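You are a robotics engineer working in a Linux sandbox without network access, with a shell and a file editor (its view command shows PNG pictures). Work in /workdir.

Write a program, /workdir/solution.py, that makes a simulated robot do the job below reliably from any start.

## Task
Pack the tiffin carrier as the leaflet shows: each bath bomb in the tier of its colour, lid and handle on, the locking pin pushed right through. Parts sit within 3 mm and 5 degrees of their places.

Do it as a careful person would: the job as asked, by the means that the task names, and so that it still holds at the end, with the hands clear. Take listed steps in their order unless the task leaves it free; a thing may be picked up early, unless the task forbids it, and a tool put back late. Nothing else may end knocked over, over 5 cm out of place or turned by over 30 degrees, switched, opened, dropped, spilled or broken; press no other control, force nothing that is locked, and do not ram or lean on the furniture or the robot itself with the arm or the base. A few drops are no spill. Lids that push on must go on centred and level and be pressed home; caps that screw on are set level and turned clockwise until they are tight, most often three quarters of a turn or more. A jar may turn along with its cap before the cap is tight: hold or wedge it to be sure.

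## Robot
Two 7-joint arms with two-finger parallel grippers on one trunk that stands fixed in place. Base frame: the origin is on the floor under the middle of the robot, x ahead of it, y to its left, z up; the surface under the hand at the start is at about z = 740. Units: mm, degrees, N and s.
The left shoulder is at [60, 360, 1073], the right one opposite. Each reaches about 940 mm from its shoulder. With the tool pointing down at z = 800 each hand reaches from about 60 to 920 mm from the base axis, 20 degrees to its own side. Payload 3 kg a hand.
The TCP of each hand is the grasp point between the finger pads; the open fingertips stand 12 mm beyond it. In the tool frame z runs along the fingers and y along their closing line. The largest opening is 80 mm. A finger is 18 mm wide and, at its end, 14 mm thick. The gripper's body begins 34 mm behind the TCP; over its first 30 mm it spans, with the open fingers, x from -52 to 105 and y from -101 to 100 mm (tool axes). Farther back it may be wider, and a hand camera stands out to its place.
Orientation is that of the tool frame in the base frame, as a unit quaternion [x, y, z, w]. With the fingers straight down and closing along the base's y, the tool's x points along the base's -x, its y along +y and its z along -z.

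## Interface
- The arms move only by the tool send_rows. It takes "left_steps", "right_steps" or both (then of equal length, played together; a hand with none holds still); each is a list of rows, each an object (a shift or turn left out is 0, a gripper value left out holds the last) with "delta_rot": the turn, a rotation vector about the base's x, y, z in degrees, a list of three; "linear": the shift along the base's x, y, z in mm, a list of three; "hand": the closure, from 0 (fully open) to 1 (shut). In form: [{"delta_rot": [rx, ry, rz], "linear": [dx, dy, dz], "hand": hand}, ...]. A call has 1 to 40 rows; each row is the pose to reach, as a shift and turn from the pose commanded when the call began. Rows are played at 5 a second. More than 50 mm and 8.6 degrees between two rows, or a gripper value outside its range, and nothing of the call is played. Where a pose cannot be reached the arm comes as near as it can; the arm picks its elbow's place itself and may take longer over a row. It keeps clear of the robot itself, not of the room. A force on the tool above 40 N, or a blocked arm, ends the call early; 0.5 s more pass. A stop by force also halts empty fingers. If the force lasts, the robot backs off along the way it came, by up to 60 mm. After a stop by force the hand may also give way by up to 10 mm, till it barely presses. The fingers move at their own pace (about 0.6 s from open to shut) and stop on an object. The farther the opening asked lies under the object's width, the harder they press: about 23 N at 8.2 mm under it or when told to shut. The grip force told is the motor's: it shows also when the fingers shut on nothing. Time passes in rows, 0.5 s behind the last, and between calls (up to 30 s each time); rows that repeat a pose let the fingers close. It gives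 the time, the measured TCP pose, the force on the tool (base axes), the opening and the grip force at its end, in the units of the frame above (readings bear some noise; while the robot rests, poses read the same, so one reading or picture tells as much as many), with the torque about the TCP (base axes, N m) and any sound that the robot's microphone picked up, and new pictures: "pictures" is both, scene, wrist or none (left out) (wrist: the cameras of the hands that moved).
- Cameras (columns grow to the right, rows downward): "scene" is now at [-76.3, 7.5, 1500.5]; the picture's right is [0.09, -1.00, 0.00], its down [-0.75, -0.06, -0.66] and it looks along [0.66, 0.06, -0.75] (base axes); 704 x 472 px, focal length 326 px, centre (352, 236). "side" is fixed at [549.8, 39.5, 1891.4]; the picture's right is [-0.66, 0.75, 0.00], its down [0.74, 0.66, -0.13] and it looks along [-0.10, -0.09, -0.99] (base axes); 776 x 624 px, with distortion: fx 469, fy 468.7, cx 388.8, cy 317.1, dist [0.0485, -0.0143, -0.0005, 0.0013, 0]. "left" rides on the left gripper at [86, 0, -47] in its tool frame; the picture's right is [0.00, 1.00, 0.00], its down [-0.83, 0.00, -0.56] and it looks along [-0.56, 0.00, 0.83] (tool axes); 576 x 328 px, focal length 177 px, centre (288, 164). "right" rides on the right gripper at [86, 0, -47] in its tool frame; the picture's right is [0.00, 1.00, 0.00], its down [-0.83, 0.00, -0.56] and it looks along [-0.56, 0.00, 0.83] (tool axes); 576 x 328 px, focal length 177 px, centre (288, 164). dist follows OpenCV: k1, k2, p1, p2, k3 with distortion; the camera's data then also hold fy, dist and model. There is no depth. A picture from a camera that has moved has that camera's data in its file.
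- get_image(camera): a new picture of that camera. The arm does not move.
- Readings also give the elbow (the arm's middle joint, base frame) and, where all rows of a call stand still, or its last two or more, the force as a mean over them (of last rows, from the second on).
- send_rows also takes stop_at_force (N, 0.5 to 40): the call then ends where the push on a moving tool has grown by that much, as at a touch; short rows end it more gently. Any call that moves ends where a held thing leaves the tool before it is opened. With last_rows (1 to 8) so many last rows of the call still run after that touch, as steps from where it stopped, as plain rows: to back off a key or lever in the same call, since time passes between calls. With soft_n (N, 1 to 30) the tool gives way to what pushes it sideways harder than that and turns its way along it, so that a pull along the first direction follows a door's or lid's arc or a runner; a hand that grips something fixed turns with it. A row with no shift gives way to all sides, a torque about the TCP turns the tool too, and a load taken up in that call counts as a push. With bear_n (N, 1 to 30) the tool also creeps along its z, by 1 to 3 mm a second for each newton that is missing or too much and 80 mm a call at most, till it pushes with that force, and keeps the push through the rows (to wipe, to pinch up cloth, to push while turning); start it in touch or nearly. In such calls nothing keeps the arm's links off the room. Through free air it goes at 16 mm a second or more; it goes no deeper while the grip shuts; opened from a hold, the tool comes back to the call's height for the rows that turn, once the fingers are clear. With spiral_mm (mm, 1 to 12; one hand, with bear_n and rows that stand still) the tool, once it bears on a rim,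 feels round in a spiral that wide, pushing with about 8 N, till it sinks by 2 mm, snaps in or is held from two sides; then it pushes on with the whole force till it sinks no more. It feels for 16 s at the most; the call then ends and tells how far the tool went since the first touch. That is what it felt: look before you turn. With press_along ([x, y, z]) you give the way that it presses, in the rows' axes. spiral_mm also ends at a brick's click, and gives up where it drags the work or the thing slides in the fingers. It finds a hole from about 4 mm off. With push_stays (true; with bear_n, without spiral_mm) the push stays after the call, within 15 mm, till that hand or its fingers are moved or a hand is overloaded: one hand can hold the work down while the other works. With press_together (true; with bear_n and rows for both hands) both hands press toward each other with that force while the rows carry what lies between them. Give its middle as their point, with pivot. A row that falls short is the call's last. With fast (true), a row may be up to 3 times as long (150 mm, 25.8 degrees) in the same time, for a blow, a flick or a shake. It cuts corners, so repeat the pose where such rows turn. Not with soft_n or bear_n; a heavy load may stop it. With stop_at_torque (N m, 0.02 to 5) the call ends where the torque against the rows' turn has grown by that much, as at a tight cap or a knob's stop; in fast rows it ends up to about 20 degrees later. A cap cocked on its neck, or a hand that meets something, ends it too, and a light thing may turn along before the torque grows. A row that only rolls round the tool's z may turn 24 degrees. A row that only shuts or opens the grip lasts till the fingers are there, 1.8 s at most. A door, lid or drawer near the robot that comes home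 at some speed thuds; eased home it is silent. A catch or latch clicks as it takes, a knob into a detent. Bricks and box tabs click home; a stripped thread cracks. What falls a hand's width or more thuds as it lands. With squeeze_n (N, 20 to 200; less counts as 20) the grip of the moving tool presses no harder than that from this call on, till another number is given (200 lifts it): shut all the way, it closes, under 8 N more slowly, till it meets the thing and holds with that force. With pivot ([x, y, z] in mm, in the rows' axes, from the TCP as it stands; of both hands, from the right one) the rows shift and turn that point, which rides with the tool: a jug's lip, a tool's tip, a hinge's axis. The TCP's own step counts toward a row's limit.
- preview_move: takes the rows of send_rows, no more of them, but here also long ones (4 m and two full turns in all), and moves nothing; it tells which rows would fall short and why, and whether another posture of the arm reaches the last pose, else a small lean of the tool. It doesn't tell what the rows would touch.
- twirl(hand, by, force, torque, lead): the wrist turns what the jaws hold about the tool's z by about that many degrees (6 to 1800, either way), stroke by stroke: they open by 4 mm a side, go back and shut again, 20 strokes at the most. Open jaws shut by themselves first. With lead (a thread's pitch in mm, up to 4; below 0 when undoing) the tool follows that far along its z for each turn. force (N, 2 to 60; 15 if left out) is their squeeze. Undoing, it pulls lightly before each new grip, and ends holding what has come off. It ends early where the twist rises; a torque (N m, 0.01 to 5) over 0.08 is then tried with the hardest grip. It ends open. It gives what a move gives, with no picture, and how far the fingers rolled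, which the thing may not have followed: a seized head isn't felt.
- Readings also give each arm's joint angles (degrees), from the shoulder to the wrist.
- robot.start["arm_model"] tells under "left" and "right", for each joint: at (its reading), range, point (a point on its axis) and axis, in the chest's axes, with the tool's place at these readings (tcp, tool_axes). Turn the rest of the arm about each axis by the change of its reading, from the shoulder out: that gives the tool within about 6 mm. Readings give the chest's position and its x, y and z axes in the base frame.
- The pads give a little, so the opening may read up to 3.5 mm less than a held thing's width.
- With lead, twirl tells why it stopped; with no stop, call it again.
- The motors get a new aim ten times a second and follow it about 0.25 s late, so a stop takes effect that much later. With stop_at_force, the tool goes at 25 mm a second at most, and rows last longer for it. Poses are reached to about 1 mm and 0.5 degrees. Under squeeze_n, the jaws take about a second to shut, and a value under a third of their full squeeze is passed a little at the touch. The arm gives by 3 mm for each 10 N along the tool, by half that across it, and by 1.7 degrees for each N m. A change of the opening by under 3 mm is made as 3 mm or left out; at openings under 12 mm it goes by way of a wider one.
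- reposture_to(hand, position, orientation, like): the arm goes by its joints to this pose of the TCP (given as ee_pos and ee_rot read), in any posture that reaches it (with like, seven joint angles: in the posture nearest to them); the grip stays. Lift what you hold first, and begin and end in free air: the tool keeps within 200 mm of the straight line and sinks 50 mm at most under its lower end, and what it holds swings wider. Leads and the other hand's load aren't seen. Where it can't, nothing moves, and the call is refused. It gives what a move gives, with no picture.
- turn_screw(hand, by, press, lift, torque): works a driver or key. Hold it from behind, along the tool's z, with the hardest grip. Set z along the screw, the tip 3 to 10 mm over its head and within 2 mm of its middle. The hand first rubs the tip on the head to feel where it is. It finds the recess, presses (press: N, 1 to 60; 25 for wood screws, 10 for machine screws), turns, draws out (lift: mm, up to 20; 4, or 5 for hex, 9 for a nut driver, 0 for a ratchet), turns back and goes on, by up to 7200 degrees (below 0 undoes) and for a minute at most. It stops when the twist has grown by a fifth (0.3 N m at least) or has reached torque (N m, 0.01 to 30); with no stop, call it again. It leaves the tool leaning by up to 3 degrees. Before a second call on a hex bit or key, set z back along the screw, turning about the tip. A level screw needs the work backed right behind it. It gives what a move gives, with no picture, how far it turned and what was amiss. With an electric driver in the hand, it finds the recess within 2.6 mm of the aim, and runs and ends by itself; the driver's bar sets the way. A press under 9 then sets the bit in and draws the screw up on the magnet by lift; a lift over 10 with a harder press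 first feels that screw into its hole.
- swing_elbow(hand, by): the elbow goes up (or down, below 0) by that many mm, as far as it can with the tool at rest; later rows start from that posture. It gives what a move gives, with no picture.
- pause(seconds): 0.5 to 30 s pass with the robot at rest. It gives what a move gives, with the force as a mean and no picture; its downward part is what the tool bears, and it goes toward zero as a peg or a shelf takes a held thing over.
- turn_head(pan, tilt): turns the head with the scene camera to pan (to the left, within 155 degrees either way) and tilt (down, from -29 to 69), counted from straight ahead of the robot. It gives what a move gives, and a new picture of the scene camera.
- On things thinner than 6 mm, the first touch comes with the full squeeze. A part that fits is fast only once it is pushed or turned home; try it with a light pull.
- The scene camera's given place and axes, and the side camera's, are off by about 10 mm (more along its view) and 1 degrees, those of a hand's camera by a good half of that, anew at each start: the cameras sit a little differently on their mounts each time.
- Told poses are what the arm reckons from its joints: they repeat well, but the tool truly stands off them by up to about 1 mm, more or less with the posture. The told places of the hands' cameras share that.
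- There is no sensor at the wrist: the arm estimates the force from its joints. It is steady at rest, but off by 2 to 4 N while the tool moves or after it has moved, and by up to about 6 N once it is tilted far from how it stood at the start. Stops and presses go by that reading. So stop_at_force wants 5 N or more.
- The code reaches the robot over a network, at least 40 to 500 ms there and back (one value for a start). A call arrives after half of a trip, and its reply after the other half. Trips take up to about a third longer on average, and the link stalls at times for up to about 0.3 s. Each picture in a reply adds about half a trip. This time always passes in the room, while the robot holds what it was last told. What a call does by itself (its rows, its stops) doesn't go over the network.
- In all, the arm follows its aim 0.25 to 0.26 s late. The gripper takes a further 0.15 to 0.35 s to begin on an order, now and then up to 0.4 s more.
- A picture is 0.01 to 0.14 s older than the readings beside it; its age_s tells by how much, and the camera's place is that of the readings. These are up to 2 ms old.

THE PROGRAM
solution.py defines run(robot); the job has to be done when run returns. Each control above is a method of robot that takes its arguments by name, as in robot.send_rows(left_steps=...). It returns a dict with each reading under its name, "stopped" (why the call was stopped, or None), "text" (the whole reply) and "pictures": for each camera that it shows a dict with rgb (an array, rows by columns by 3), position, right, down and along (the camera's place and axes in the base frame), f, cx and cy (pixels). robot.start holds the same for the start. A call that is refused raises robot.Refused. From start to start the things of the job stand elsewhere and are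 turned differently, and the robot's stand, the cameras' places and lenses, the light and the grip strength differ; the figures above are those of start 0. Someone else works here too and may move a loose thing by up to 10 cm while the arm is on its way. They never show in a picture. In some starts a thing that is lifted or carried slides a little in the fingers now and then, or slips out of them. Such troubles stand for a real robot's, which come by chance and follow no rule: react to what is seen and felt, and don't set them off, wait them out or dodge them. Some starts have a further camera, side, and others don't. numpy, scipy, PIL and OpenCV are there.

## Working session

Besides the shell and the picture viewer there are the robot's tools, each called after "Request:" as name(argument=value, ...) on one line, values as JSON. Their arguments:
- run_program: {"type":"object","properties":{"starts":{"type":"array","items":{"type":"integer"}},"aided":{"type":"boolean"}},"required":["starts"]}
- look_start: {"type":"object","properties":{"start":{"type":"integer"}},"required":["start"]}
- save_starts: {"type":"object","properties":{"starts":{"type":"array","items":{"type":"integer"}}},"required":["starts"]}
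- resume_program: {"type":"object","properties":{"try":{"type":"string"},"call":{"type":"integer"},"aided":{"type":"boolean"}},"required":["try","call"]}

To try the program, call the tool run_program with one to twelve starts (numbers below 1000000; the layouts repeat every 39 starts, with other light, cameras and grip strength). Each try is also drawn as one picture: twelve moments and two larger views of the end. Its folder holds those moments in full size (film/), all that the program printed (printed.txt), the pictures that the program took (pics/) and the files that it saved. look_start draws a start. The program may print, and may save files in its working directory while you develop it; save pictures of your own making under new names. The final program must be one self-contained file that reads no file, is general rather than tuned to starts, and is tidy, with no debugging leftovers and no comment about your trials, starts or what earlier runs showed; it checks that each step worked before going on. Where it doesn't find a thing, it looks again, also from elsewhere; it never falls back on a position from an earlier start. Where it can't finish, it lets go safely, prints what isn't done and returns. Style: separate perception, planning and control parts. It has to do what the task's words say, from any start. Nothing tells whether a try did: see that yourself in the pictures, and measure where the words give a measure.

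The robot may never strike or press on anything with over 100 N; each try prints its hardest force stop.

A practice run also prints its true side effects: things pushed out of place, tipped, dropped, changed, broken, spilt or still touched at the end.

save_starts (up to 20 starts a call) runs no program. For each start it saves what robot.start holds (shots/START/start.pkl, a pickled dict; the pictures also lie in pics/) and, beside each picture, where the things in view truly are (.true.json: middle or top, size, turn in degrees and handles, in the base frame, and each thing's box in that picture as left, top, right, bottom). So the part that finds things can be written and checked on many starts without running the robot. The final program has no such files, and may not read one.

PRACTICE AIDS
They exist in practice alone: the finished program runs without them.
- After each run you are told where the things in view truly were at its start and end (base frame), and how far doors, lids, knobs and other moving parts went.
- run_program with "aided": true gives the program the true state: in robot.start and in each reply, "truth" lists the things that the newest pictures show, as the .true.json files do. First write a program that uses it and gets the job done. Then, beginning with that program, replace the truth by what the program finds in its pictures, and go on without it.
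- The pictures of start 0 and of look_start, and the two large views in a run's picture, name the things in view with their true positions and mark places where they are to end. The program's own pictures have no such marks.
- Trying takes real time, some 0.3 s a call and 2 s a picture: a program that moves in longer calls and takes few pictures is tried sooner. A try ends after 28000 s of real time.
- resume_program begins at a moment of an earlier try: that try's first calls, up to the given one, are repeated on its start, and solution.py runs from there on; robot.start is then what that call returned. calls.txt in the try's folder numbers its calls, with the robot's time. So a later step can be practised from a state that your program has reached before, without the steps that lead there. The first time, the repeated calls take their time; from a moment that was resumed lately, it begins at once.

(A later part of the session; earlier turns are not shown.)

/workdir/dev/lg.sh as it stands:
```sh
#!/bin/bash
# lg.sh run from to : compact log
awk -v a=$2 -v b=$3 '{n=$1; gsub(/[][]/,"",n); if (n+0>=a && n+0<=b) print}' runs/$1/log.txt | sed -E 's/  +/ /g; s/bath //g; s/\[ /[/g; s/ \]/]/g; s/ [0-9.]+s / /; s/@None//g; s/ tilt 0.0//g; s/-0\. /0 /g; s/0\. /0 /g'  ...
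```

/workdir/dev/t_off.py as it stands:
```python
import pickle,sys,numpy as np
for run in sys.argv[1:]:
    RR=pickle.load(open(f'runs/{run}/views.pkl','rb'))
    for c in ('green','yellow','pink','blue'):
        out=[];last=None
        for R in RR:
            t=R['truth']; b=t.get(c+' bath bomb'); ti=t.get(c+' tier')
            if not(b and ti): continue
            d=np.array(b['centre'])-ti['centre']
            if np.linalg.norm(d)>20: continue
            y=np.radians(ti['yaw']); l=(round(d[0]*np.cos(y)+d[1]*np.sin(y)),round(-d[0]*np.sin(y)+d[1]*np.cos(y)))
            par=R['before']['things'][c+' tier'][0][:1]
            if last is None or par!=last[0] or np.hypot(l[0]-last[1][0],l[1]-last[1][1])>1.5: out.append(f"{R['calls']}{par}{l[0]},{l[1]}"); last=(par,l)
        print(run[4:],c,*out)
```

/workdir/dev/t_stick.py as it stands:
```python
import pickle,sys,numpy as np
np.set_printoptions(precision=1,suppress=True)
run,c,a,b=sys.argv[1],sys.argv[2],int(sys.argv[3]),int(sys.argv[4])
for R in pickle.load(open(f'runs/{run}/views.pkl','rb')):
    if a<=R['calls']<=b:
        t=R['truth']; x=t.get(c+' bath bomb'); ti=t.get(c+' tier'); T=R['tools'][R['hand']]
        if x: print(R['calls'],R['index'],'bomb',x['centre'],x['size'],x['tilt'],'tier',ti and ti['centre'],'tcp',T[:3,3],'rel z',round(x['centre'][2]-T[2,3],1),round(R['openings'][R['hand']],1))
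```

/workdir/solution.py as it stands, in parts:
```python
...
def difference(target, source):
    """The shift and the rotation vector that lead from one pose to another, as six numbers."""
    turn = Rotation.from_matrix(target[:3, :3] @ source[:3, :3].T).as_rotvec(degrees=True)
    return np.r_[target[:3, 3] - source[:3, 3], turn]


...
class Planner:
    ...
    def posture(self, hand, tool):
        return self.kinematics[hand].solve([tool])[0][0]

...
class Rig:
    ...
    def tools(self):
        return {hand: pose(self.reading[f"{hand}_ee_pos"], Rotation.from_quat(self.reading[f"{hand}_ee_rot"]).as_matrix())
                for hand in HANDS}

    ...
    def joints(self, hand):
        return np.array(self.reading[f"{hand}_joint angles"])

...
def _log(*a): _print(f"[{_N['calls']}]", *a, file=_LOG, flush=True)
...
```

Request:
run_program(starts=[11,15,17,18,21,23], aided=true)

```text
start 11: the program ran to its end; ended at 1693 s after 715 calls; force stops 0; side effects: none; picture: runs/031_start11/film.png
truly, at the start (base frame, mm): tiffin frame middle [354.0, 79.0, 834.0], turned 15.0 degrees; green tier middle [621.0, 341.0, 759.0], turned 86.0 degrees; green bath bomb middle [378.0, -27.0, 751.0], turned -36.0 degrees; yellow tier middle [361.0, 238.0, 759.0], turned -26.0 degrees; yellow bath bomb middle [300.0, -219.0, 751.0], turned -148.0 degrees; pink tier middle [564.0, 96.0, 759.0], turned -59.0 degrees; pink bath bomb middle [291.0, -105.0, 751.0], turned 136.0 degrees; blue tier middle [394.0, 387.0, 759.0], turned -72.0 degrees; blue bath bomb middle [468.0, -43.0, 751.0], turned 13.0 degrees; tiffin lid middle [412.0, -187.0, 755.0], turned -109.0 degrees; tiffin handle middle [604.0, -81.0, 782.0], turned -115.0 degrees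; locking pin middle [533.0, -102.0, 763.0], turned -87.0 degrees; handle rest middle [556.0, -97.0, 752.0], turned -87.0 degrees; leaflet middle [754.0, 23.0, 873.0], turned -89.0 degrees
truly, at the end (base frame, mm): tiffin frame middle [354.0, 77.0, 834.0], turned 15.0 degrees; green tier middle [354.0, 76.0, 765.0], turned 15.0 degrees; green bath bomb middle [368.0, 81.0, 764.0], turned -63.0 degrees; yellow tier middle [354.0, 77.0, 799.0], turned 15.0 degrees; yellow bath bomb middle [354.0, 76.0, 798.0], turned 97.0 degrees; pink tier middle [355.0, 77.0, 833.0], turned 15.0 degrees; pink bath bomb middle [352.0, 90.0, 832.0], turned 96.0 degrees; blue tier middle [355.0, 77.0, 867.0], turned -165.0 degrees; blue bath bomb middle [340.0, 80.0, 866.0], turned -26.0 degrees; tiffin lid middle [355.0, 77.0, 895.0], turned -88.0 degrees; tiffin handle middle [354.0, 76.0, 942.0], turned -165.0 degrees; locking pin middle [357.0, 78.0, 916.0], turned 16.0 degrees
calls 715 pics 190 undone [green bath bomb, pink bath bomb, blue bath bomb] troubles ['82:green bomb stayed in fingers', '90:green bomb stayed in fingers', '100:green bomb stayed in fingers', '108:green bomb stayed in fingers', "112:green bomb isn't over its place", '158:hand met something on its way to green bomb', '166:hand met something on its way to green bomb', "190:frame isn't where it was"] moves ['50:pink tier:88', '215:yellow bath bomb:2']

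start 15: the program ran to its end; ended at 957 s after 456 calls; force stops 0; side effects: none; picture: runs/031_start15/film.png
truly, at the start (base frame, mm): tiffin frame middle [402.0, -51.0, 834.0], turned -87.0 degrees; green tier middle [541.0, 265.0, 759.0], turned 122.0 degrees; green bath bomb middle [287.0, -116.0, 751.0], turned 41.0 degrees; yellow tier middle [334.0, 82.0, 759.0], turned -105.0 degrees; yellow bath bomb middle [270.0, -202.0, 751.0], turned 9.0 degrees; pink tier middle [611.0, 68.0, 759.0], turned 81.0 degrees; pink bath bomb middle [382.0, -165.0, 751.0], turned -148.0 degrees; blue tier middle [351.0, 277.0, 759.0], turned -92.0 degrees; blue bath bomb middle [507.0, -43.0, 751.0], turned -4.0 degrees; tiffin lid middle [519.0, -361.0, 755.0], turned 128.0 degrees; tiffin handle middle [621.0, -210.0, 778.0], turned -134.0 degrees; locking pin middle [585.0, -90.0, 763.0], turned -95.0 degrees; leaflet middle [827.0, 11.0, 873.0], turned -90.0 degrees; handle rest middle [608.0, -88.0, 752.0], turned -95.0 degrees
truly, at the end (base frame, mm): tiffin frame middle [402.0, -51.0, 834.0], turned -87.0 degrees; green tier middle [401.0, -52.0, 765.0], turned 93.0 degrees; green bath bomb middle [402.0, -53.0, 764.0], turned 6.0 degrees; yellow tier middle [401.0, -52.0, 799.0], turned -87.0 degrees; yellow bath bomb middle [401.0, -51.0, 798.0], turned 37.0 degrees; pink tier middle [402.0, -53.0, 833.0], turned 93.0 degrees; pink bath bomb middle [402.0, -50.0, 832.0], turned -118.0 degrees; blue tier middle [401.0, -53.0, 867.0], turned -87.0 degrees; blue bath bomb middle [402.0, -50.0, 866.0], turned -15.0 degrees; tiffin lid middle [402.0, -52.0, 895.0], turned 177.0 degrees; tiffin handle middle [402.0, -51.0, 942.0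], turned -87.0 degrees; locking pin middle [401.0, -54.0, 916.0], turned -87.0 degrees
calls 456 pics 144 undone [] troubles ['221:blue bomb stayed in fingers', '231:blue bomb stayed in fingers', "232:right arm didn't get there: stopped in row 2", '232:blue bomb has left fingers', '258:fingers missed blue bomb', '265:hand met something on its way to blue bomb', '277:fingers missed blue bomb', '288:fingers missed blue bomb'] moves ['34:lid:50']

start 17: the program ran to its end; ended at 1282 s after 666 calls; force stops 0; side effects: none; picture: runs/031_start17/film.png
truly, at the start (base frame, mm): tiffin frame middle [490.0, 141.0, 834.0], turned -1.0 degrees; green tier middle [614.0, 412.0, 759.0], turned 136.0 degrees; green bath bomb middle [366.0, -14.0, 751.0], turned -70.0 degrees; yellow tier middle [370.0, 284.0, 759.0], turned -47.0 degrees; yellow bath bomb middle [457.0, -226.0, 751.0], turned 158.0 degrees; pink tier middle [636.0, 110.0, 759.0], turned 39.0 degrees; pink bath bomb middle [393.0, -129.0, 751.0], turned -84.0 degrees; blue tier middle [383.0, 423.0, 759.0], turned -8.0 degrees; blue bath bomb middle [485.0, -1.0, 751.0], turned -15.0 degrees; tiffin lid middle [606.0, -227.0, 755.0], turned 72.0 degrees; tiffin handle middle [639.0, -53.0, 786.0], turned -87.0 degrees; locking pin middle [597.0, -59.0, 763.0], turned -87.0 degrees; handle rest middle [619.0, -55.0, 752.0], turned -87.0 degrees; leaflet middle [848.0, 86.0, 873.0], turned -84.0 degrees
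truly, at the end (base frame, mm): tiffin frame middle [491.0, 141.0, 834.0], turned 1.0 degrees; green tier middle [492.0, 141.0, 765.0], turned 1.0 degrees; green bath bomb middle [493.0, 148.0, 764.0], turned 147.0 degrees; yellow tier middle [492.0, 141.0, 799.0], turned 1.0 degrees; yellow bath bomb middle [493.0, 142.0, 798.0], turned -110.0 degrees; pink tier middle [491.0, 141.0, 833.0], turned 1.0 degrees; pink bath bomb middle [489.0, 142.0, 832.0], turned -172.0 degrees; blue tier middle [491.0, 141.0, 867.0], turned 1.0 degrees; blue bath bomb middle [493.0, 141.0, 866.0], turned 58.0 degrees; tiffin lid middle [492.0, 141.0, 895.0], turned 66.0 degrees; tiffin handle middle [492.0, 141.0, 942.0], turned 1.0 degrees; locking pin middle [333.0, -32.0, 745.0], turned -9.0 degrees
calls 666 pics 186 undone [green bath bomb, locking pin] troubles ['100:fingers missed green bomb', '111:fingers missed green bomb', '124:fingers missed green bomb', '135:fingers missed green bomb', '147:fingers missed green bomb', '153:green bomb has moved', '165:fingers missed green bomb', '177:fingers missed green bomb'] moves ['202:leaflet:32', '295:pink bath bomb:6', '494:blue tier:5']

start 18: the program ran to its end; ended at 376 s after 202 calls; force stops 0; side effects: tk green is still touched; picture: runs/031_start18/film.png
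truly, at the start (base frame, mm): tiffin frame middle [297.0, 216.0, 834.0], turned -84.0 degrees; green tier middle [649.0, 487.0, 759.0], turned -67.0 degrees; green bath bomb middle [305.0, 40.0, 751.0], turned 115.0 degrees; yellow tier middle [436.0, 283.0, 759.0], turned 143.0 degrees; yellow bath bomb middle [295.0, -107.0, 751.0], turned 72.0 degrees; pink tier middle [592.0, 201.0, 759.0], turned -148.0 degrees; pink bath bomb middle [401.0, -47.0, 751.0], turned 69.0 degrees; blue tier middle [499.0, 447.0, 759.0], turned 171.0 degrees; blue bath bomb middle [428.0, 134.0, 751.0], turned -139.0 degrees; tiffin lid middle [449.0, -199.0, 755.0], turned -105.0 degrees; tiffin handle middle [584.0, 0.0, 786.0], turned -128.0 degrees; locking pin middle [547.0, 23.0, 763.0], turned -128.0 degrees; handle rest middle [568.0, 12.0, 752.0], turned -128.0 degrees
truly, at the end (base frame, mm): tiffin frame middle [297.0, 216.0, 834.0], turned -84.0 degrees; green tier middle [682.0, -55.0, 799.0], turned -167.0 degrees; green bath bomb middle [682.0, -56.0, 798.0], turned 91.0 degrees; yellow tier middle [436.0, 283.0, 759.0], turned 143.0 degrees; yellow bath bomb middle [295.0, -107.0, 751.0], turned 72.0 degrees; pink tier middle [592.0, 201.0, 759.0], turned -148.0 degrees; pink bath bomb middle [401.0, -47.0, 751.0], turned 69.0 degrees; blue tier middle [499.0, 447.0, 759.0], turned 171.0 degrees; blue bath bomb middle [428.0, 134.0, 751.0], turned -139.0 degrees; tiffin lid middle [449.0, -199.0, 755.0], turned -105.0 degrees; tiffin handle middle [584.0, 0.0, 786.0], turned -128.0 degrees; locking pin middle [547.0, 23.0, 763.0], turned -128.0 degrees; handle rest middle [568.0, 12.0, 752.0], turned -128.0 degrees; leaflet middle [825.0, 205.0, 873.0],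 turned -90.0 degrees
calls 202 pics 55 undone [green tier, yellow bath bomb, yellow tier] troubles ['76:green bomb stayed in fingers', '88:green bomb stayed in fingers', '100:green bomb stayed in fingers', '112:green bomb stayed in fingers', "114:left arm didn't get there: stopped in row 7 ", '114:green bomb has left fingers', '149:green bomb has moved', "181:left arm didn't get there: it fell short"] moves []

start 21: the program ran to its end; ended at 969 s after 528 calls; force stops 0; side effects: none; picture: runs/031_start21/film.png
truly, at the start (base frame, mm): tiffin frame middle [513.0, 99.0, 834.0], turned -96.0 degrees; green tier middle [675.0, 286.0, 759.0], turned 101.0 degrees; green bath bomb middle [447.0, -29.0, 751.0], turned -145.0 degrees; yellow tier middle [393.0, 170.0, 759.0], turned -90.0 degrees; yellow bath bomb middle [470.0, -194.0, 751.0], turned -80.0 degrees; pink tier middle [655.0, 97.0, 759.0], turned -163.0 degrees; pink bath bomb middle [392.0, -136.0, 751.0], turned 132.0 degrees; blue tier middle [523.0, 316.0, 759.0], turned -47.0 degrees; blue bath bomb middle [552.0, -78.0, 751.0], turned 164.0 degrees; tiffin lid middle [554.0, -336.0, 755.0], turned -10.0 degrees; tiffin handle middle [668.0, -219.0, 782.0], turned -73.0 degrees; locking pin middle [644.0, -124.0, 763.0], turned -120.0 degrees; handle rest middle [666.0, -132.0, 752.0], turned -119.0 degrees; leaflet middle [883.0, 138.0, 873.0], turned -101.0 degrees
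truly, at the end (base frame, mm): tiffin frame middle [513.0, 99.0, 834.0], turned -96.0 degrees; green tier middle [512.0, 100.0, 765.0], turned 84.0 degrees; green bath bomb middle [510.0, 100.0, 764.0], turned 173.0 degrees; yellow tier middle [512.0, 100.0, 799.0], turned -96.0 degrees; yellow bath bomb middle [512.0, 102.0, 798.0], turned -99.0 degrees; pink tier middle [513.0, 100.0, 833.0], turned -96.0 degrees; pink bath bomb middle [512.0, 99.0, 832.0], turned -121.0 degrees; blue tier middle [513.0, 100.0, 867.0], turned -96.0 degrees; blue bath bomb middle [505.0, 109.0, 866.0], turned -178.0 degrees; tiffin lid middle [513.0, 99.0, 895.0], turned 2.0 degrees; tiffin handle middle [513.0, 100.0, 942.0], turned -96.0 degrees; locking pin middle [512.0, 96.0, 916.0], turned -96.0 degrees
calls 528 pics 161 undone [blue bath bomb] troubles ['95:fingers missed green bomb', '106:fingers missed green bomb', '118:fingers missed green bomb', '123:green bomb has moved', '136:fingers missed green bomb', '301:blue bomb stayed in fingers', "302:left arm didn't get there: stopped in row 2 ", '302:blue bomb has left fingers'] moves ['161:green tier:6']

start 23: the program ran to its end; ended at 899 s after 412 calls; force stops 0; side effects: none; picture: runs/031_start23/film.png
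truly, at the start (base frame, mm): tiffin frame middle [405.0, -39.0, 834.0], turned 83.0 degrees; green tier middle [609.0, 294.0, 759.0], turned -70.0 degrees; green bath bomb middle [302.0, -121.0, 751.0], turned -170.0 degrees; yellow tier middle [444.0, 105.0, 759.0], turned 84.0 degrees; yellow bath bomb middle [301.0, -340.0, 751.0], turned 144.0 degrees; pink tier middle [582.0, 38.0, 759.0], turned 124.0 degrees; pink bath bomb middle [290.0, -257.0, 751.0], turned -97.0 degrees; blue tier middle [461.0, 276.0, 759.0], turned 173.0 degrees; blue bath bomb middle [457.0, -221.0, 751.0], turned -42.0 degrees; tiffin lid middle [487.0, -454.0, 755.0], turned -54.0 degrees; tiffin handle middle [639.0, -148.0, 786.0], turned -57.0 degrees; locking pin middle [605.0, -174.0, 763.0], turned -57.0 degrees; handle rest middle [622.0, -159.0, 752.0], turned -57.0 degrees; leaflet middle [805.0, -96.0, 873.0], turned -90.0 degrees
truly, at the end (base frame, mm): tiffin frame middle [405.0, -39.0, 834.0], turned 83.0 degrees; green tier middle [404.0, -38.0, 765.0], turned -97.0 degrees; green bath bomb middle [404.0, -38.0, 764.0], turned 158.0 degrees; yellow tier middle [405.0, -38.0, 799.0], turned 83.0 degrees; yellow bath bomb middle [401.0, -37.0, 798.0], turned -135.0 degrees; pink tier middle [405.0, -39.0, 833.0], turned 83.0 degrees; pink bath bomb middle [405.0, -38.0, 832.0], turned 131.0 degrees; blue tier middle [405.0, -39.0, 867.0], turned 83.0 degrees; blue bath bomb middle [405.0, -39.0, 866.0], turned -135.0 degrees; tiffin lid middle [405.0, -40.0, 895.0], turned -39.0 degrees; tiffin handle middle [406.0, -39.0, 942.0], turned -97.0 degrees; locking pin middle [404.0, -35.0, 916.0], turned 83.0 degrees
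calls 412 pics 133 undone [yellow bath bomb] troubles ["153:yellow tier isn't over its place", "229:right arm didn't get there: stopped in row 2", '229:blue bomb has left fingers', "354:locking pin can't be taken as it seems to li"] moves []
```

```bash
cd /workdir && dev/lg.sh 031_start11 68 114 'route\|  go\|align\|cpu' 130 | head -48; python dev/t_stick.py 031_start11 green 70 115
```

```text
[68] slide True miss [0.2 -0.2 0.6 0.1 0.1 0.2] F [-1.7 -0.1 2.3]
[69] pic [21, 22] green bomb [377.9 -25.2 740.] yaw 83.9 sup 0.91/143 ERR [-0.1 1.8 -0.8]
[70] slide True miss [0.6 -0.6 0.2 0.1 0.1 -0.1] F [-1.2 -2.4 2.1]
[71] grip left 0 -> 47.3 34.8
[73] pic [23] green bomb@left slip [0 -0.1 0.2 1. 1. 0.2] sup 0.82/61 ERR [-0.2 1. -1.2]
[73] ADVANCE green bomb left []
[76] go left [621. 337. 817.] [0.7 0.1] [27 29 -21 124 -18 30 -70] dq 11.0
[77] pic [24] green tier [620.9 341.9 740.] yaw -94.2 sup 0.73/98 ERR [-0.1 0.9 0.] -0.2
[77] left [0.1 0.5 0.3 0 0 -0.1]
[78] slide True miss [0.5 0.4 0.1 0 0 0.1] F [-1.4 1.2 -1.2]
[79] pic [25] green tier [621. 342.2 740.] yaw -94.2 sup 0.66/130 ERR [0 1.2 0.] -0.2
[79] at [1.8 -0.5 21.9]
[80] grip left 51.8 -> 50.6 0.0
[81] grip left 40 -> 46.9 34.1
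[82] grip left 0 -> 46.9 34.5
[82] TROUBLE the green bomb stayed in the fingers
[82] ADVANCE green bomb left []
[84] go left [621. 338. 817.] [0.2 0.2] [28 29 -22 124 -17 30 -71] dq 12.0
[85] pic [26] green tier [620.5 342.9 740.] yaw -94.5 sup 0.76/98 ERR [-0.5 0.9 0.] 0.5
[85] left [-0.4 0.5 0 0 0 -0.4]
[86] slide True miss [-0.4 -0.7 -0.3 0 0 -0.1] F [-2.3 -0.1 0.3]
[87] pic [27] green tier [620.3 343.3 740.] yaw -94.5 sup 0.67/124 ERR [-0.7 1.3 0.] 0.5
[87] at [0.3 1.1 22.3]
[88] grip left 51.4 -> 51.5 0.1
[89] grip left 40 -> 46.9 34.2
[90] grip left 0 -> 46.9 34.5
[90] TROUBLE the green bomb stayed in the fingers
[90] ADVANCE green bomb left []
[92] go left [620 339. 817.] [0.5 0.4] [26 29 -21 124 -18 30 -72] dq 10.0
[93] pic [28] green tier [620.4 342.5 740.] yaw -95.8 sup 0.75/98 ERR [-0.6 0.5 0.] 0.2
[94] slide True miss [0.1 0 0.3 -0.3 0 -0.2] F [0.7 3. 0.3]
[95] pic [29] green tier [620.6 342.7 740.] yaw -95.7 sup 0.71/99 ERR [-0.4 0.7 0.] 0.3
[95] left [0.3 0 0.3 -0.3 0 -0.]
[96] slide True miss [0.1 -0.3 0.1 -0.3 0 -0.2] F [-0.8 1.5 1.3]
[97] pic [30] green tier [620.6 342.9 740.] yaw -95.7 sup 0.69/122 ERR [-0.4 0.9 0.] 0.3
[97] at [-0.1 -0.3 21.9]
[98] grip left 51.4 -> 51.5 0.1
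[99] grip left 40 -> 46.9 33.9
[100] grip left 0 -> 46.9 34.5
[100] TROUBLE the green bomb stayed in the fingers
[100] ADVANCE green bomb left []
[102] go left [620 339. 817.] [0.3 0.3] [28 29 -22 125 -18 29 -72] dq 12.0
[103] pic [31] green tier [620.4 342.2 740.] yaw -95.2 sup 0.74/99 ERR [-0.6 1.2 0.] -0.2
[103] left [-0.1 -0.6 0.1 -0.3 0 0.5]
[104] slide True miss [0.5 0.4 0 -0.3 0 -0.1] F [-1.6 0.7 1.4]
[105] pic [32] green tier [620.5 342.5 740.] yaw -95.4 sup 0.67/122 ERR [-0.5 1.5 0.] -0.4
[105] at [0 -0.4 22.]
[106] grip left 51.4 -> 51.3 0.0
73 23 bomb [378.0, -26.0, 786.0] [49.0, 49.0, 22.0] 0 tier [621.0, 341.0, 759.0] tcp [376.1 -29.  793.9] rel z -7.9 47.3
77 24 bomb [621.0, 340.0, 809.0] [49.0, 49.0, 22.0] 1 tier [621.0, 341.0, 759.0] tcp [620.6 337.2 817.1] rel z -8.1 47.3
79 25 bomb [621.0, 339.0, 773.0] [49.0, 49.0, 22.0] 1 tier [621.0, 341.0, 759.0] tcp [620.1 336.2 781.3] rel z -8.3 47.3
85 26 bomb [621.0, 336.0, 794.0] [49.0, 49.0, 22.0] 1 tier [621.0, 342.0, 759.0] tcp [620.7 338.2 817.4] rel z -23.4 46.9
87 27 bomb [622.0, 337.0, 759.0] [49.0, 49.0, 22.0] 1 tier [621.0, 342.0, 759.0] tcp [621.2 338.7 781.7] rel z -22.7 46.9
93 28 bomb [621.0, 337.0, 794.0] [49.0, 49.0, 22.0] 0 tier [621.0, 342.0, 759.0] tcp [620.5 339.3 817.7] rel z -23.7 46.9
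95 29 bomb [621.0, 337.0, 794.0] [49.0, 49.0, 22.0] 1 tier [621.0, 342.0, 759.0] tcp [620.  338.4 817.1] rel z -23.1 46.9
97 30 bomb [621.0, 337.0, 758.0] [49.0, 49.0, 22.0] 0 tier [621.0, 342.0, 759.0] tcp [620.  338.7 781.3] rel z -23.3 46.9
103 31 bomb [621.0, 336.0, 794.0] [49.0, 49.0, 22.0] 0 tier [621.0, 341.0, 759.0] tcp [620.1 338.6 817.3] rel z -23.3 46.9
105 32 bomb [620.0, 336.0, 758.0] [49.0, 49.0, 22.0] 0 tier [621.0, 341.0, 759.0] tcp [619.8 338.3 781.4] rel z -23.4 46.9
112 33 bomb [359.0, -47.0, 771.0] [49.0, 49.0, 22.0] 0 tier [621.0, 341.0, 759.0] tcp [358.7 -44.  794.4] rel z -23.4 46.9
115 34 bomb [360.0, -44.0, 783.0] [49.0, 49.0, 22.0] 2 tier [621.0, 341.0, 759.0] tcp [359.4 -43.  806.2] rel z -23.2 46.9
```

```bash
cd /workdir && dev/lg.sh 031_start17 76 112 'route\|  go\|align\|cpu' 130 | head -40; python dev/t_stick.py 031_start17 green 76 112; dev/lg.sh 031_start18 170 202 'xx' 170 | head -24
```

```text
[76] slide True miss [0.3 -0.2 0.5 0 0.2 0.4] F [1.3 0.1 2.1]
[77] pic [25] green tier [613.8 412.7 740.] yaw 135.6 sup 0.78/152 ERR [-0.2 0.7 0.] -0.4
[77] at [-0.2 0.2 21.5]
[78] grip left 51.9 -> 51.8 0.0
[79] grip left 40 -> 38.7 0.1
[81] pic [26] green tier [614.1 412.5 740.] yaw 135.7 sup 0.95/144 ERR [0.1 0.5 0.] -0.3
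[81] in_tier 26 green tier True [4. 7.] ERR [0.4 0.3 -0.8]
[83] go left [603. 390 838.] [0.6 0.1] [73 66 -74 125 74 54 22] dq 90.0
[84] pic [26, 27] green tier [613.8 412.3 740.] yaw 135.8 sup 0.94/281 ERR [-0.2 0.3 0.] -0.2
[84] in_tier 27 green tier True [4. 7.] ERR [0.1 0.1 -0.8]
[85] go left [589. 419. 838.] [0.6 0.3] [65 52 -70 130 80 49 -73] dq 76.0
[86] pic [26, 27, 28] green tier [613.9 412.5 740.] yaw 135.9 sup 0.93/413 ERR [-0.1 0.5 0.] -0.1
[86] in_tier 28 green tier True [3.5 7.] ERR [0.6 -0.1 -0.8]
[87] go left [638. 420 838.] [0.2 0.3] [45 49 -57 109 48 62 -201] dq 58.0
[88] pic [26, 27, 28, 29] green tier [614.1 412.8 740.] yaw 135.9 sup 0.93/547 ERR [0.1 0.8 0.] -0.1
[88] in_tier 29 green tier True [4. 7.5] ERR [0 0.2 -0.8]
[88] ADVANCE green bomb green tier []
[89] grip left 44 -> 43.8 0.1
[91] go left [606. 410 828.] [0.4 0.5] [64 62 -72 121 73 62 -31] dq 73.0
[92] pic [30] green tier [613.6 412.5 740.] yaw 136.1 sup 0.94/141 ERR [-0.4 0.5 0.] 0.1
[92] in_tier 30 green tier True [4. 7.] ERR [-0.2 0.2 -0.8]
[93] slide True miss [0 0.1 0.4 -0.1 0 0.1] F [0.1 0.6 0.7]
[94] pic [30, 31] green tier [613.6 412.3 740.] yaw 136.0 sup 0.96/262 ERR [-0.4 0.3 0.] 0.0
[95] slide True miss [0.2 0.1 0.6 -0.1 0 0.1] F [-0.1 0.8 1.5]
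[96] grip left 50.6 -> 48.2 0.0
[97] STOPPED send_rows stopped in row 2 (left hand): the force on the tool changed by as much as was asked; the c
[97] slide False miss [0 -0.1 -8.4 -0.1 -0.1 0.2] F [1. 0.5 1.4]
[98] grip left 0 -> 0.0 32.4
[99] grip left 44 -> 43.8 0.0
[100] TROUBLE the fingers missed the green bomb
[100] ADVANCE green bomb green tier []
[101] grip left 44 -> 43.8 0.1
[102] go left [607. 410 828.] [0.5 0.2] [64 62 -72 121 73 61 -32] dq 73.0
[103] pic [32] green tier [614.1 412.8 740.] yaw 135.9 sup 0.95/141 ERR [0.1 -0.2 0.] -0.1
[103] in_tier 32 green tier True [3.5 7.] ERR [0.7 0.2 -0.8]
[104] slide True miss [0.4 -0.2 0.3 -0.1 -0.2 -0.2] F [0.5 -0.2 1.4]
[105] pic [32, 33] green tier [614. 412.7 740.] yaw 136.0 sup 0.97/267 ERR [0 -0.3 0.] -0.0
[106] slide True miss [-0.3 0 0.2 -0.1 -0.2 -0.1] F [0.9 0.8 1.1]
[107] grip left 50.6 -> 49.1 0.1
[108] STOPPED send_rows stopped in row 2 (left hand): the force on the tool changed by as much as was asked; the c
77 25 bomb [614.0, 413.0, 772.0] [49.0, 49.0, 22.0] 2 tier [614.0, 412.0, 759.0] tcp [613.7 412.4 780.9] rel z -8.9 47.4
81 26 bomb [606.0, 410.0, 758.0] [49.0, 49.0, 22.0] 0 tier [614.0, 412.0, 759.0] tcp [614.7 413.  836.1] rel z -78.1 38.7
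84 27 bomb [606.0, 410.0, 758.0] [49.0, 49.0, 22.0] 0 tier [614.0, 412.0, 759.0] tcp [603.1 389.4 837.6] rel z -79.6 38.7
86 28 bomb [606.0, 410.0, 758.0] [49.0, 49.0, 22.0] 0 tier [614.0, 412.0, 759.0] tcp [589.1 418.6 837.6] rel z -79.6 38.7
88 29 bomb [606.0, 410.0, 758.0] [49.0, 49.0, 22.0] 0 tier [614.0, 412.0, 759.0] tcp [638.3 419.6 838.1] rel z -80.1 38.7
92 30 bomb [606.0, 410.0, 758.0] [49.0, 49.0, 22.0] 0 tier [614.0, 412.0, 759.0] tcp [605.8 410.  828.2] rel z -70.2 43.8
94 31 bomb [606.0, 410.0, 758.0] [49.0, 49.0, 22.0] 0 tier [614.0, 412.0, 759.0] tcp [605.8 410.1 803.1] rel z -45.1 43.8
103 32 bomb [606.0, 410.0, 758.0] [49.0, 49.0, 22.0] 0 tier [614.0, 413.0, 759.0] tcp [606.7 410.  828.8] rel z -70.8 43.8
105 33 bomb [606.0, 410.0, 758.0] [49.0, 49.0, 22.0] 0 tier [614.0, 413.0, 759.0] tcp [607.3 410.7 803.2] rel z -45.2 43.8
[170] pic [52] green tier [653.7 486.6 740.] yaw -64.7 sup 0.92/137 ERR [-0.3 0.6 0.] 0.3
[170] in_tier 52 green tier True [0 0.] ERR [-0.3 -0.4 -0.8]
[170] cpu True ERR [-0.3 -0.4 -0.8]
[170] ADVANCE green tier None []
[171] grip left 16 -> 16.6 0.0
[171] route left [652. 486. 844.] [616. 469. 837.] [8] 0s
[172] go left [616. 469. 837.] [0.4 0.2] [104 -57 -111 118 -67 58 -35] dq 115.0
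[173] pic [53] green tier [653.7 486.6 740.] yaw -64.8 sup 0.86/132 ERR [-0.3 0.6 0.] 0.2
[173] in_tier 53 green tier True [0 0.] ERR [-0.3 -0.4 -0.8]
[174] slide True miss [-0.4 -0.4 -0.1 -0.1 0.1 -0.1] F [0.8 -1. 2.1]
[175] pic [53, 54] green tier [653.9 486.9 740.] yaw -64.8 sup 0.90/269 ERR [-0.1 0.9 0.] 0.2
[176] slide True miss [-0.4 -0.3 -0.2 -0.1 0.1 -0.1] F [1. 1.5 -0.3]
[177] grip left 0 -> 3.3 19.7
[179] pic [55] green tier@left slip [-0.7 -0.1 0.8 0.1 0.1 -0.7] sup 0.89/140 ERR [0.1 0.4 -0.3] 0.1
[179] cpu 1s
[179] ADVANCE green tier left []
[179] route left [616. 470 818.] [616. 470 863.] [681. -78. 818.] [2, 16] 2s
[181] TROUBLE the left arm didn't get there: it fell short
[181] ADVANCE green tier left []
[181] route left [673. -15. 822.] [681. -78. 818.] [2] 0s
[182] TROUBLE the left arm didn't get there: it fell short
[182] ADVANCE green tier left []
[182] route left [674. -14. 823.] [681. -78. 818.] [2] 0s
[183] TROUBLE the left arm didn't get there: it fell short
```

```bash
cd /workdir && for r in 026 027 028 029; do echo "== $r $(grep -h -o 'BOMB_TOP - [0-9.A-Z_]*' runs/${r}_start*/solution.py | sort | uniq -c | tr '\n' ' ')"; grep -h "grip [a-z]* 5[01]\.[0-9] ->\|grip [a-z]* 40 " runs/${r}_start*/log.txt | awk '{if ($4=="40") printf "%s%s ", last, ($6>44?"STUCK":""); else last=$6}'; echo; done; python dev/t_off.py 028_start{11,16,24,30,37,7} 029_start16 | cut -c1-110; python dev/t_off.py 031_start{15,17,21,23} | cut -c1-150
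```

```text
== 026       2 BOMB_TOP - 1       2 BOMB_TOP - 9.5 
50.1 50.5 50.3 50.4 50.7 50.4 50.7 50.2 
== 027       6 BOMB_TOP - 1       6 BOMB_TOP - 9.5 
50.8 50.8 50.5 51.1 51.3 50.8 51.3 51.0 50.5 50.5 50.8 50.0 50.4 50.6 50.7 50.4 50.4 50.4 50.2 51.0 50.0 50.5 50.0 
== 028       6 BOMB_TOP - 1       6 BOMB_TOP - BOMB_GRIP       6 BOMB_TOP - TIER_ROOM 
50.6 51.0 50.2 50.4 51.0 50.6 50.8 50.4 51.0 50.6 50.6 51.0 51.1 51.1 50.5 50.5 50.2 50.5 51.0 
== 029       1 BOMB_TOP - 1       1 BOMB_TOP - BOMB_GRIP       1 BOMB_TOP - TIER_ROOM 

start11 green 168N0,0 187r0,0 200f0,-5
start11 yellow 218N0,0 242r0,-1 257f-1,-2
start11 pink 279N-1,-1 298r0,0 313f3,-6
start11 blue 335N0,1 352l0,1 367f0,-5
start16 green 80N-1,1 97l0,1 110f-1,1
start16 yellow 127N-1,-1 143l0,1 149l-2,1 158f-1,4
start16 pink 175N-1,0 191l0,0 204f0,5
start16 blue 225N0,-1 243r-1,0 258f-2,6
start24 green
start24 yellow
start24 pink
start24 blue
start30 green 80N0,0 97l0,0 109f1,-5
start30 yellow 127N-1,1 143l0,0 158f-1,5
start30 pink 175N0,1 191l-1,0 206f-1,6
start30 blue 223N0,0 240l-1,1 257f-1,4
start37 green 83N1,1 100l1,2 112f1,4
start37 yellow 127N1,0 147r0,1 162f0,9
start37 pink 197N-2,2 246l-2,1 251l-4,2 256N-4,2 306l-4,3 314N-3,3 354l-4,5 363N-4,4 407r-4,5 416N-4,4
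start37 blue
start7 green 78N1,1 94l0,2 109f0,4
start7 yellow 127N0,0 143r0,0 157f0,7
start7 pink 176N0,0 192l-1,0 208f-1,5
start7 blue 227N0,0 243r0,1 260f0,5
start16 green 321f0,1
start16 yellow 321f-1,4
start16 pink 321f0,6
start16 blue 321f-1,6
start15 green 77N-1,-1 92l-1,-2 104f-1,-1
start15 yellow 121N0,-1 137r0,0 152f-1,-1
start15 pink 172N-1,0 176N2,-1 186r1,-1 191r3,-1 202f3,0
start15 blue 218N-1,0 228N1,0 240N-11,-4 280N-9,-4 318N-2,-1 322N-3,1 331r-2,1 347f-3,1
start17 green 77N1,-1 81N4,7 153N2,8 197l1,8 215f1,7
start17 yellow 235N1,1 250r1,1 276f1,2
start17 pink 313N-1,-1 322N1,-1 397N-2,2 408l-2,2 422f-2,2
start17 blue 439N1,-1 450N-4,0 490N2,-1 503l2,0 518f2,0
start21 green 69N0,0 73N-7,-2 123N-7,0 157N0,0 172l0,2 184f0,2
start21 yellow 204N0,-1 208N-2,-1 217r-2,-1 236f-2,-1
start21 pink 253N1,-1 269l0,-1 281f1,-1
start21 blue 298N1,-1 306N-11,-8 322N-9,-8 394l-8,-9 408f-8,-8
start23 green 85N1,-1 99l0,-1 111f0,0
start23 yellow 129N-1,0 133N0,3 149l1,3 171f1,4
start23 pink 191N1,0 204l0,0 216f0,0
start23 blue 248N0,-1 263l0,0 277f1,0
```

```bash
cd /workdir && grep -n "BOMB_GRIP\|TIER_ROOM\|drop = \|lowering\|Step(bomb" runs/028_start7/solution.py | cut -c1-190; grep -n "BOMB_GRIP, \|drop = " runs/030_start7/solution.py; for r in runs/028_start{11,16,30,37,7} runs/030_start*; do echo $r $(grep -B12 "grip [a-z]* 40 " $r/log.txt | grep -E "^\[[0-9]+\] +(at |grip [a-z]* (5[01]|40 ))" | awk '{if ($2=="at") {s=$0; sub(/.*at/,"",s); gsub(/[][]/,"",s); split(s,v," "); printf "| %s,%s,%s ", v[1],v[2],v[3]} else if ($4=="40") printf "%s", ($6>44?"STUCK ":""); else printf "%s ", $6}'); done | cut -c1-420
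```

```text
194:BOMB_GRIP, TIER_ROOM = 16.0, 9.5  # how far down a bath bomb the fingers reach: in the open, and inside a tier
258:    grasps = [Grasp(from_above(Z * (BOMB_TOP - BOMB_GRIP), yaw, tilt) @ shift(z=-FINGER_REACH), 47.5, 62, 3.1, abs(tilt))
261:    tight = [Grasp(from_above((-aside, 0, BOMB_TOP - TIER_ROOM + 1 + FINGER_REACH), yaw), 47.5, 51.4, 3.1, 0)
967:        drop = BOMB_GRIP - TIER_ROOM + 0.5
968:        lowering = [shift(z=height) for height in (TIER_RIM + 24, TIER_FLOOR + drop)]
969:        steps += [Step(bomb, tier, ways_along(bomb, lowering), 1, 1.2, 0, drop), stacking(tier, level)]
194:BOMB_GRIP, TIER_ROOM = 16.0, 9.5  # how far down a bath bomb the fingers reach: in the open, and inside a tier
968:        drop = BOMB_GRIP - TIER_ROOM + 0.5
runs/028_start11 | 0.6,0.,13.9 50.6 | -0.1,0.4,14.1 51.0 | 0.8,-0.4,14.1 50.2 | -0.,-0.7,14.4 50.4
runs/028_start16 | 0.4,-0.2,14.6 51.0 | 0.3,0.,13.4 50.6 | -0.6,-0.2,14.4 50.8 | 0.7,0.7,13.3 50.4
runs/028_start30 | 0.,-0.2,14.5 51.0 | -0.2,0.6,13.9 50.6 | -0.2,-0.1,14.1 50.6 | 0.4,0.1,14.5 51.0
runs/028_start37 | 0.5,0.1,14.6 51.1 | 0.3,-0.1,14.2 51.1 | -0.1,0.3,13.8 50.5
runs/028_start7 | -0.6,-0.6,13.5 50.5 | 1.,-0.6,13.8 50.2 | 0.7,0.7,14.5 50.5 | 0.4,0.1,13.3 51.0
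runs/030_start13 | 0.1,0.8,14.4 51.5 STUCK | -0.1,0.6,15.7 48.4 48.4 51.5 STUCK | -0.8,-0.4,17.6 48.6 48.6 48.1 51.2 | -0.,-0.2,13.8 47.3 51.2 | 0.8,-0.7,13.4 51.2 | 1.1,-0.4,13.8 50.7
runs/030_start24 | -0.4,-0.4,13.5 51.4 STUCK | 0.4,0.2,15.3 51.1 STUCK | -0.6,-0.3,14.9 48.3 50.8 | -0.7,0.2,14.6 50.0 | 0.8,1.2,14.2 50.4 | 0.3,-1.2,14. 47.9 47.9 51.1 | 0.6,-0.6,14.3 47.9 47.9 51.1
runs/030_start37 | -0.1,0.3,14. 50.5 | 0.3,-0.,14.2 49.4 49.6 | 0.,-1.,14.3 51.0 | 0.1,0.2,14.8 50.5 | 0.5,-0.1,13.8 51.0
runs/030_start38 | 0.1,-0.1,13.3 50.4 | -0.6,-0.6,14.2 49.5 STUCK | -1.,0.,14.4 49.7 STUCK | 0.4,1.,14.8 49.9 | 0.1,-0.4,13.5 50.8 | -0.2,-0.7,13.7 50.6 | 1.,-0.3,14.3 50.4
runs/030_start7 | -0.3,-0.3,14.7 51.0 | 0.9,-0.7,14. 50.2 | -0.7,-0.6,14.3 50.8 | -0.2,0.1,14. 50.8
runs/030_start8 | 0.8,-0.,13.8 50.5 | 0.2,0.8,13.7 51.1 | 0.5,0.,14.3 51.0 STUCK | 0.,-0.,15.6 48.0 48.0 51.0 STUCK | 0.3,-0.1,16.6 48.3 47.7 50.4 | 1.3,0.2,14. 50.0 | 0.4,1.,13.5 50.3
```

```bash
cd /workdir && grep -l swing_elbow dev/*.py runs/*/solution.py; cat dev/build.py | head -30; cat > dev/x1.py <<'EOF'
def experiment(p):
    rig = p.rig
    def show(tag):
        t = rig.tools["left"]
        _log(tag, rig.joints("left"), "elbow", np.array(rig.reading["left_elbow"]), "tool", difference(t, t0), "plan", p.planner.posture("left", t), rig.reading.get("text", "")[:160].replace("\n", " / "))
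    t0 = rig.tools["left"]; show("before")
    for by in (50, 400, 400):
        try: rig.reading = rig.robot.swing_elbow(hand="left", by=by); show(f"swing {by}")
        except rig.robot.Refused as e: _log("refused", e)
    rig.aims = rig.tools
    p.finish = lambda: None
EOF
python dev/build.py dev runs/031_start18/state170.pkl dev/x1.py; grep -n "^17[0-3]\b" runs/031_start18/calls.txt | cut -c1-120; grep -h " go " runs/03[01]*/log.txt | awk '{print int($NF/15)*15}' | sort -n | uniq -c
```

```text
dev/e6.py
runs/008_start3/solution.py
import sys,glob,base64,pickle
# build.py final | dev [state.pkl] [experiment.py]
s="".join(open(f).read() for f in sorted(glob.glob('/workdir/src/[a-z]_*.py')))
if sys.argv[1]=='dev':
    r=''
    for a in sys.argv[2:]:
        if a.endswith('.pkl'): r=base64.b64encode(open(a,'rb').read()).decode()
    s+=f"\nRESUME={r!r}\n"+open('/workdir/dev/tail.py').read()
    for a in sys.argv[2:]:
        if a.endswith('.py'): s+=open(a).read()
compile(s,'solution.py','exec'); open('/workdir/solution.py','w').write(s); print(len(s.splitlines()),'lines')
1859 lines
170:170 331.2 s get_image
171:171 334.7 s send_rows
172:172 337.3 s send_rows
173:173 337.5 s get_image
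    411 0
    222 15
    104 30
     71 45
     27 60
      5 75
      4 90
     10 105
     13 120
     11 135
      2 150
```

Request:
resume_program(try="031_start18", call=172, aided=true)

```text
start 18: the program ran to its end; ended at 342 s after 3 calls; force stops 0; side effects: none; picture: runs/032_start18/film.png
truly, at the start (base frame, mm): tiffin frame middle [297.0, 216.0, 834.0], turned -84.0 degrees; green tier middle [649.0, 487.0, 759.0], turned -67.0 degrees; green bath bomb middle [305.0, 40.0, 751.0], turned 115.0 degrees; yellow tier middle [436.0, 283.0, 759.0], turned 143.0 degrees; yellow bath bomb middle [295.0, -107.0, 751.0], turned 72.0 degrees; pink tier middle [592.0, 201.0, 759.0], turned -148.0 degrees; pink bath bomb middle [401.0, -47.0, 751.0], turned 69.0 degrees; blue tier middle [499.0, 447.0, 759.0], turned 171.0 degrees; blue bath bomb middle [428.0, 134.0, 751.0], turned -139.0 degrees; tiffin lid middle [449.0, -199.0, 755.0], turned -105.0 degrees; tiffin handle middle [584.0, 0.0, 786.0], turned -128.0 degrees; locking pin middle [547.0, 23.0, 763.0], turned -128.0 degrees; handle rest middle [568.0, 12.0, 752.0], turned -128.0 degrees
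truly, at the end (base frame, mm): tiffin frame middle [297.0, 216.0, 834.0], turned -84.0 degrees; green tier middle [654.0, 486.0, 759.0], turned -65.0 degrees; green bath bomb middle [654.0, 487.0, 758.0], turned -167.0 degrees; yellow tier middle [436.0, 283.0, 759.0], turned 143.0 degrees; yellow bath bomb middle [295.0, -107.0, 751.0], turned 72.0 degrees; pink tier middle [592.0, 201.0, 759.0], turned -148.0 degrees; pink bath bomb middle [401.0, -47.0, 751.0], turned 69.0 degrees; blue tier middle [499.0, 447.0, 759.0], turned 171.0 degrees; blue bath bomb middle [428.0, 134.0, 751.0], turned -139.0 degrees; tiffin lid middle [449.0, -199.0, 755.0], turned -105.0 degrees; tiffin handle middle [584.0, 0.0, 786.0], turned -128.0 degrees; locking pin middle [547.0, 23.0, 763.0], turned -128.0 degrees; leaflet middle [825.0, 205.0, 873.0], turned -90.0 degrees
calls 173 pics 0 undone [green tier, yellow bath bomb, yellow tier] troubles [] moves []
```

```bash
cd /workdir && cut -c1-330 runs/032_start18/log.txt; cat dev/e6.py | head -40; grep -i -A1 "swing" runs/008_start3/printed.txt | cut -c1-200 | head; dev/lg.sh 031_start18 115 172 'xx' 150 | grep "go \|repost"
```

```text
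[170] before [ 103.9  -57.2 -111.2  118.5  -67.2   58.3  -35.2] elbow [ 203.2  615.1 1219. ] tool [0. 0. 0. 0. 0. 0.] plan [-11.   24.3  -0.  123.9  -0.1  31.7 -75.8] clock: 337.3 / left_ee_pos: [615.5, 468.9, 837.2] / left_ee_rot: [0.536, 0.844, 0.001, 0.0] / left_contact_force: [1.8, -0.4, 0.3] / left_torque: [0.42, 0.56, 0.1]
[171] swing 50 [ 111.6  -44.6 -121.7  119.9  -54.1   47.5  -41.1] elbow [ 218.   569.  1267.9] tool [ 0.2  0.   0.1 -0.  -0.   0.2] plan [-11.   24.3  -0.  123.9  -0.1  31.7 -75.6] clock: 338.6 / left_ee_pos: [615.7, 468.9, 837.3] / left_ee_rot: [0.535, 0.845, 0.001, 0.0] / left_contact_force: [0.1, -0.1, 2.3] / left_torque: [0.
[172] swing 400 [ 149.3  -25.8 -161.1  123.4  -14.9   32.8  -65.6] elbow [ 252.   443.  1324.1] tool [ 0.5  0.5  0.5 -0.2 -0.   0.2] plan [-11.2  24.3   0.  123.8   0.1  31.8 -75.9] clock: 340.4 / left_ee_pos: [616.0, 469.4, 837.7] / left_ee_rot: [0.535, 0.845, 0.0, 0.001] / left_contact_force: [-1.4, -0.6, 2.6] / left_torque: [
[173] swing 400 [ 149.4  -25.8 -161.1  123.4  -15.2   32.8  -65.4] elbow [ 253.   442.9 1323.1] tool [ 0.3  0.4  0.1 -0.  -0.   0.2] plan [-11.1  24.3  -0.  123.8  -0.1  31.8 -75.7] clock: 341.4 / left_ee_pos: [615.8, 469.3, 837.3] / left_ee_rot: [0.535, 0.845, 0.001, 0.0] / left_contact_force: [-1.6, 0.1, 2.4] / left_torque: [0
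def run(robot):
    b=Bot(robot); st=robot.start; h='left'
    K=Kinematics(st['arm_model'][h],pose(st['chest position'],np.transpose(st['chest axes'])))
    def go(T,**k):
        b.go(h,T,**k); print('    real',b.last[h+'_joint angles'],'mine',*[x.round(1) for x in K.solve([T])],b.last['left_elbow'])
    r=robot.get_image(camera='left'); print([k for k in r])
    go(down((480,360,1000),0)); go(down((420,360,790),0))
    for r in (330,300,280,260,240): go(down((60+r,360,790),0))
    go(down((360,360,790),0)); go(down((360,360,850),0)); go(down((360,360,1000),0)); go(down((360,360,790),180-10)); go(down((360,360,790),60));go(down((390,360,790),0))
    go(pose((390,360,790))@spin(X,4)@DOWN); go(pose((390,360,790))@spin(X,-15)@DOWN); go(pose((330,360,790))@spin(Y,15)@DOWN); go(down((400,360,900),0))
    go(down((500,0,1000),0)); go(pose((500,0,1000))@spin(X,45)@DOWN); go(down((500,0,1000),0)); go(down((500,300,1000),0))
    b.last=robot.swing_elbow(hand=h,by=200); print(b.last['text'][:300],b.last['left_joint angles'],b.last['left_elbow'])
    T=down((600,300,1000),0); go(T)
    for d in ((.3,0,0),(.3,0,0),(.3,0,0),(-.3,0,0),(-.3,0,0),(0,.5,0),(0,.5,0),(0,-.5,0),(0,0,.3),(0,0,.3),(0,0,-.3),(0,0,-.3),(0,0,0)):
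        T=pose(d)@T; b.go(h,T,hold=1)
    print(robot.preview_move(left_steps=[{'linear':[-300,60,-200]},{'linear':[-330,60,-200]}])['text'])
    go(down((870,300,800+150),0));go(down((900,300,800+150),0)); go(down((600,300,1000),0))
[115] go left [539. 328. 892.] [0.3 0.3] [102 -40 -100 137 -55 51 41] dq 100.0
[117] go left [571. 283. 892.] [0.4 0.3] [120 -30 -112 132 -41 44 107] dq 113.0
[120] go left [624. 363. 815.] [0.3 0.2] [116 -60 -113 118 -70 57 -37] dq 116.0
[130] go left [653. 486. 818.] [0.4 0.3] [109 -63 -114 109 -68 60 -59] dq 122.0
[139] go left [641. 463. 838.] [0.6 0.2] [121 -41 -129 118 -61 45 97] dq 125.0
[141] go left [646. 510 838.] [0.6 0.1] [101 -65 -110 110 -62 58 -57] dq 122.0
[145] go left [645. 461. 838.] [0.6 0.1] [123 -41 -130 116 -60 47 106] dq 126.0
[148] go left [656. 486. 828.] [0.5 0.4] [113 -56 -119 109 -61 56 18] dq 125.0
[152] go left [655. 485. 828.] [0.7 0.3] [112 -56 -118 110 -62 56 11] dq 124.0
[163] go left [652. 486. 825.] [0.6 0.3] [113 -55 -120 110 -61 54 19] dq 125.0
[172] go left [616. 469. 837.] [0.4 0.2] [104 -57 -111 118 -67 58 -35] dq 115.0
```

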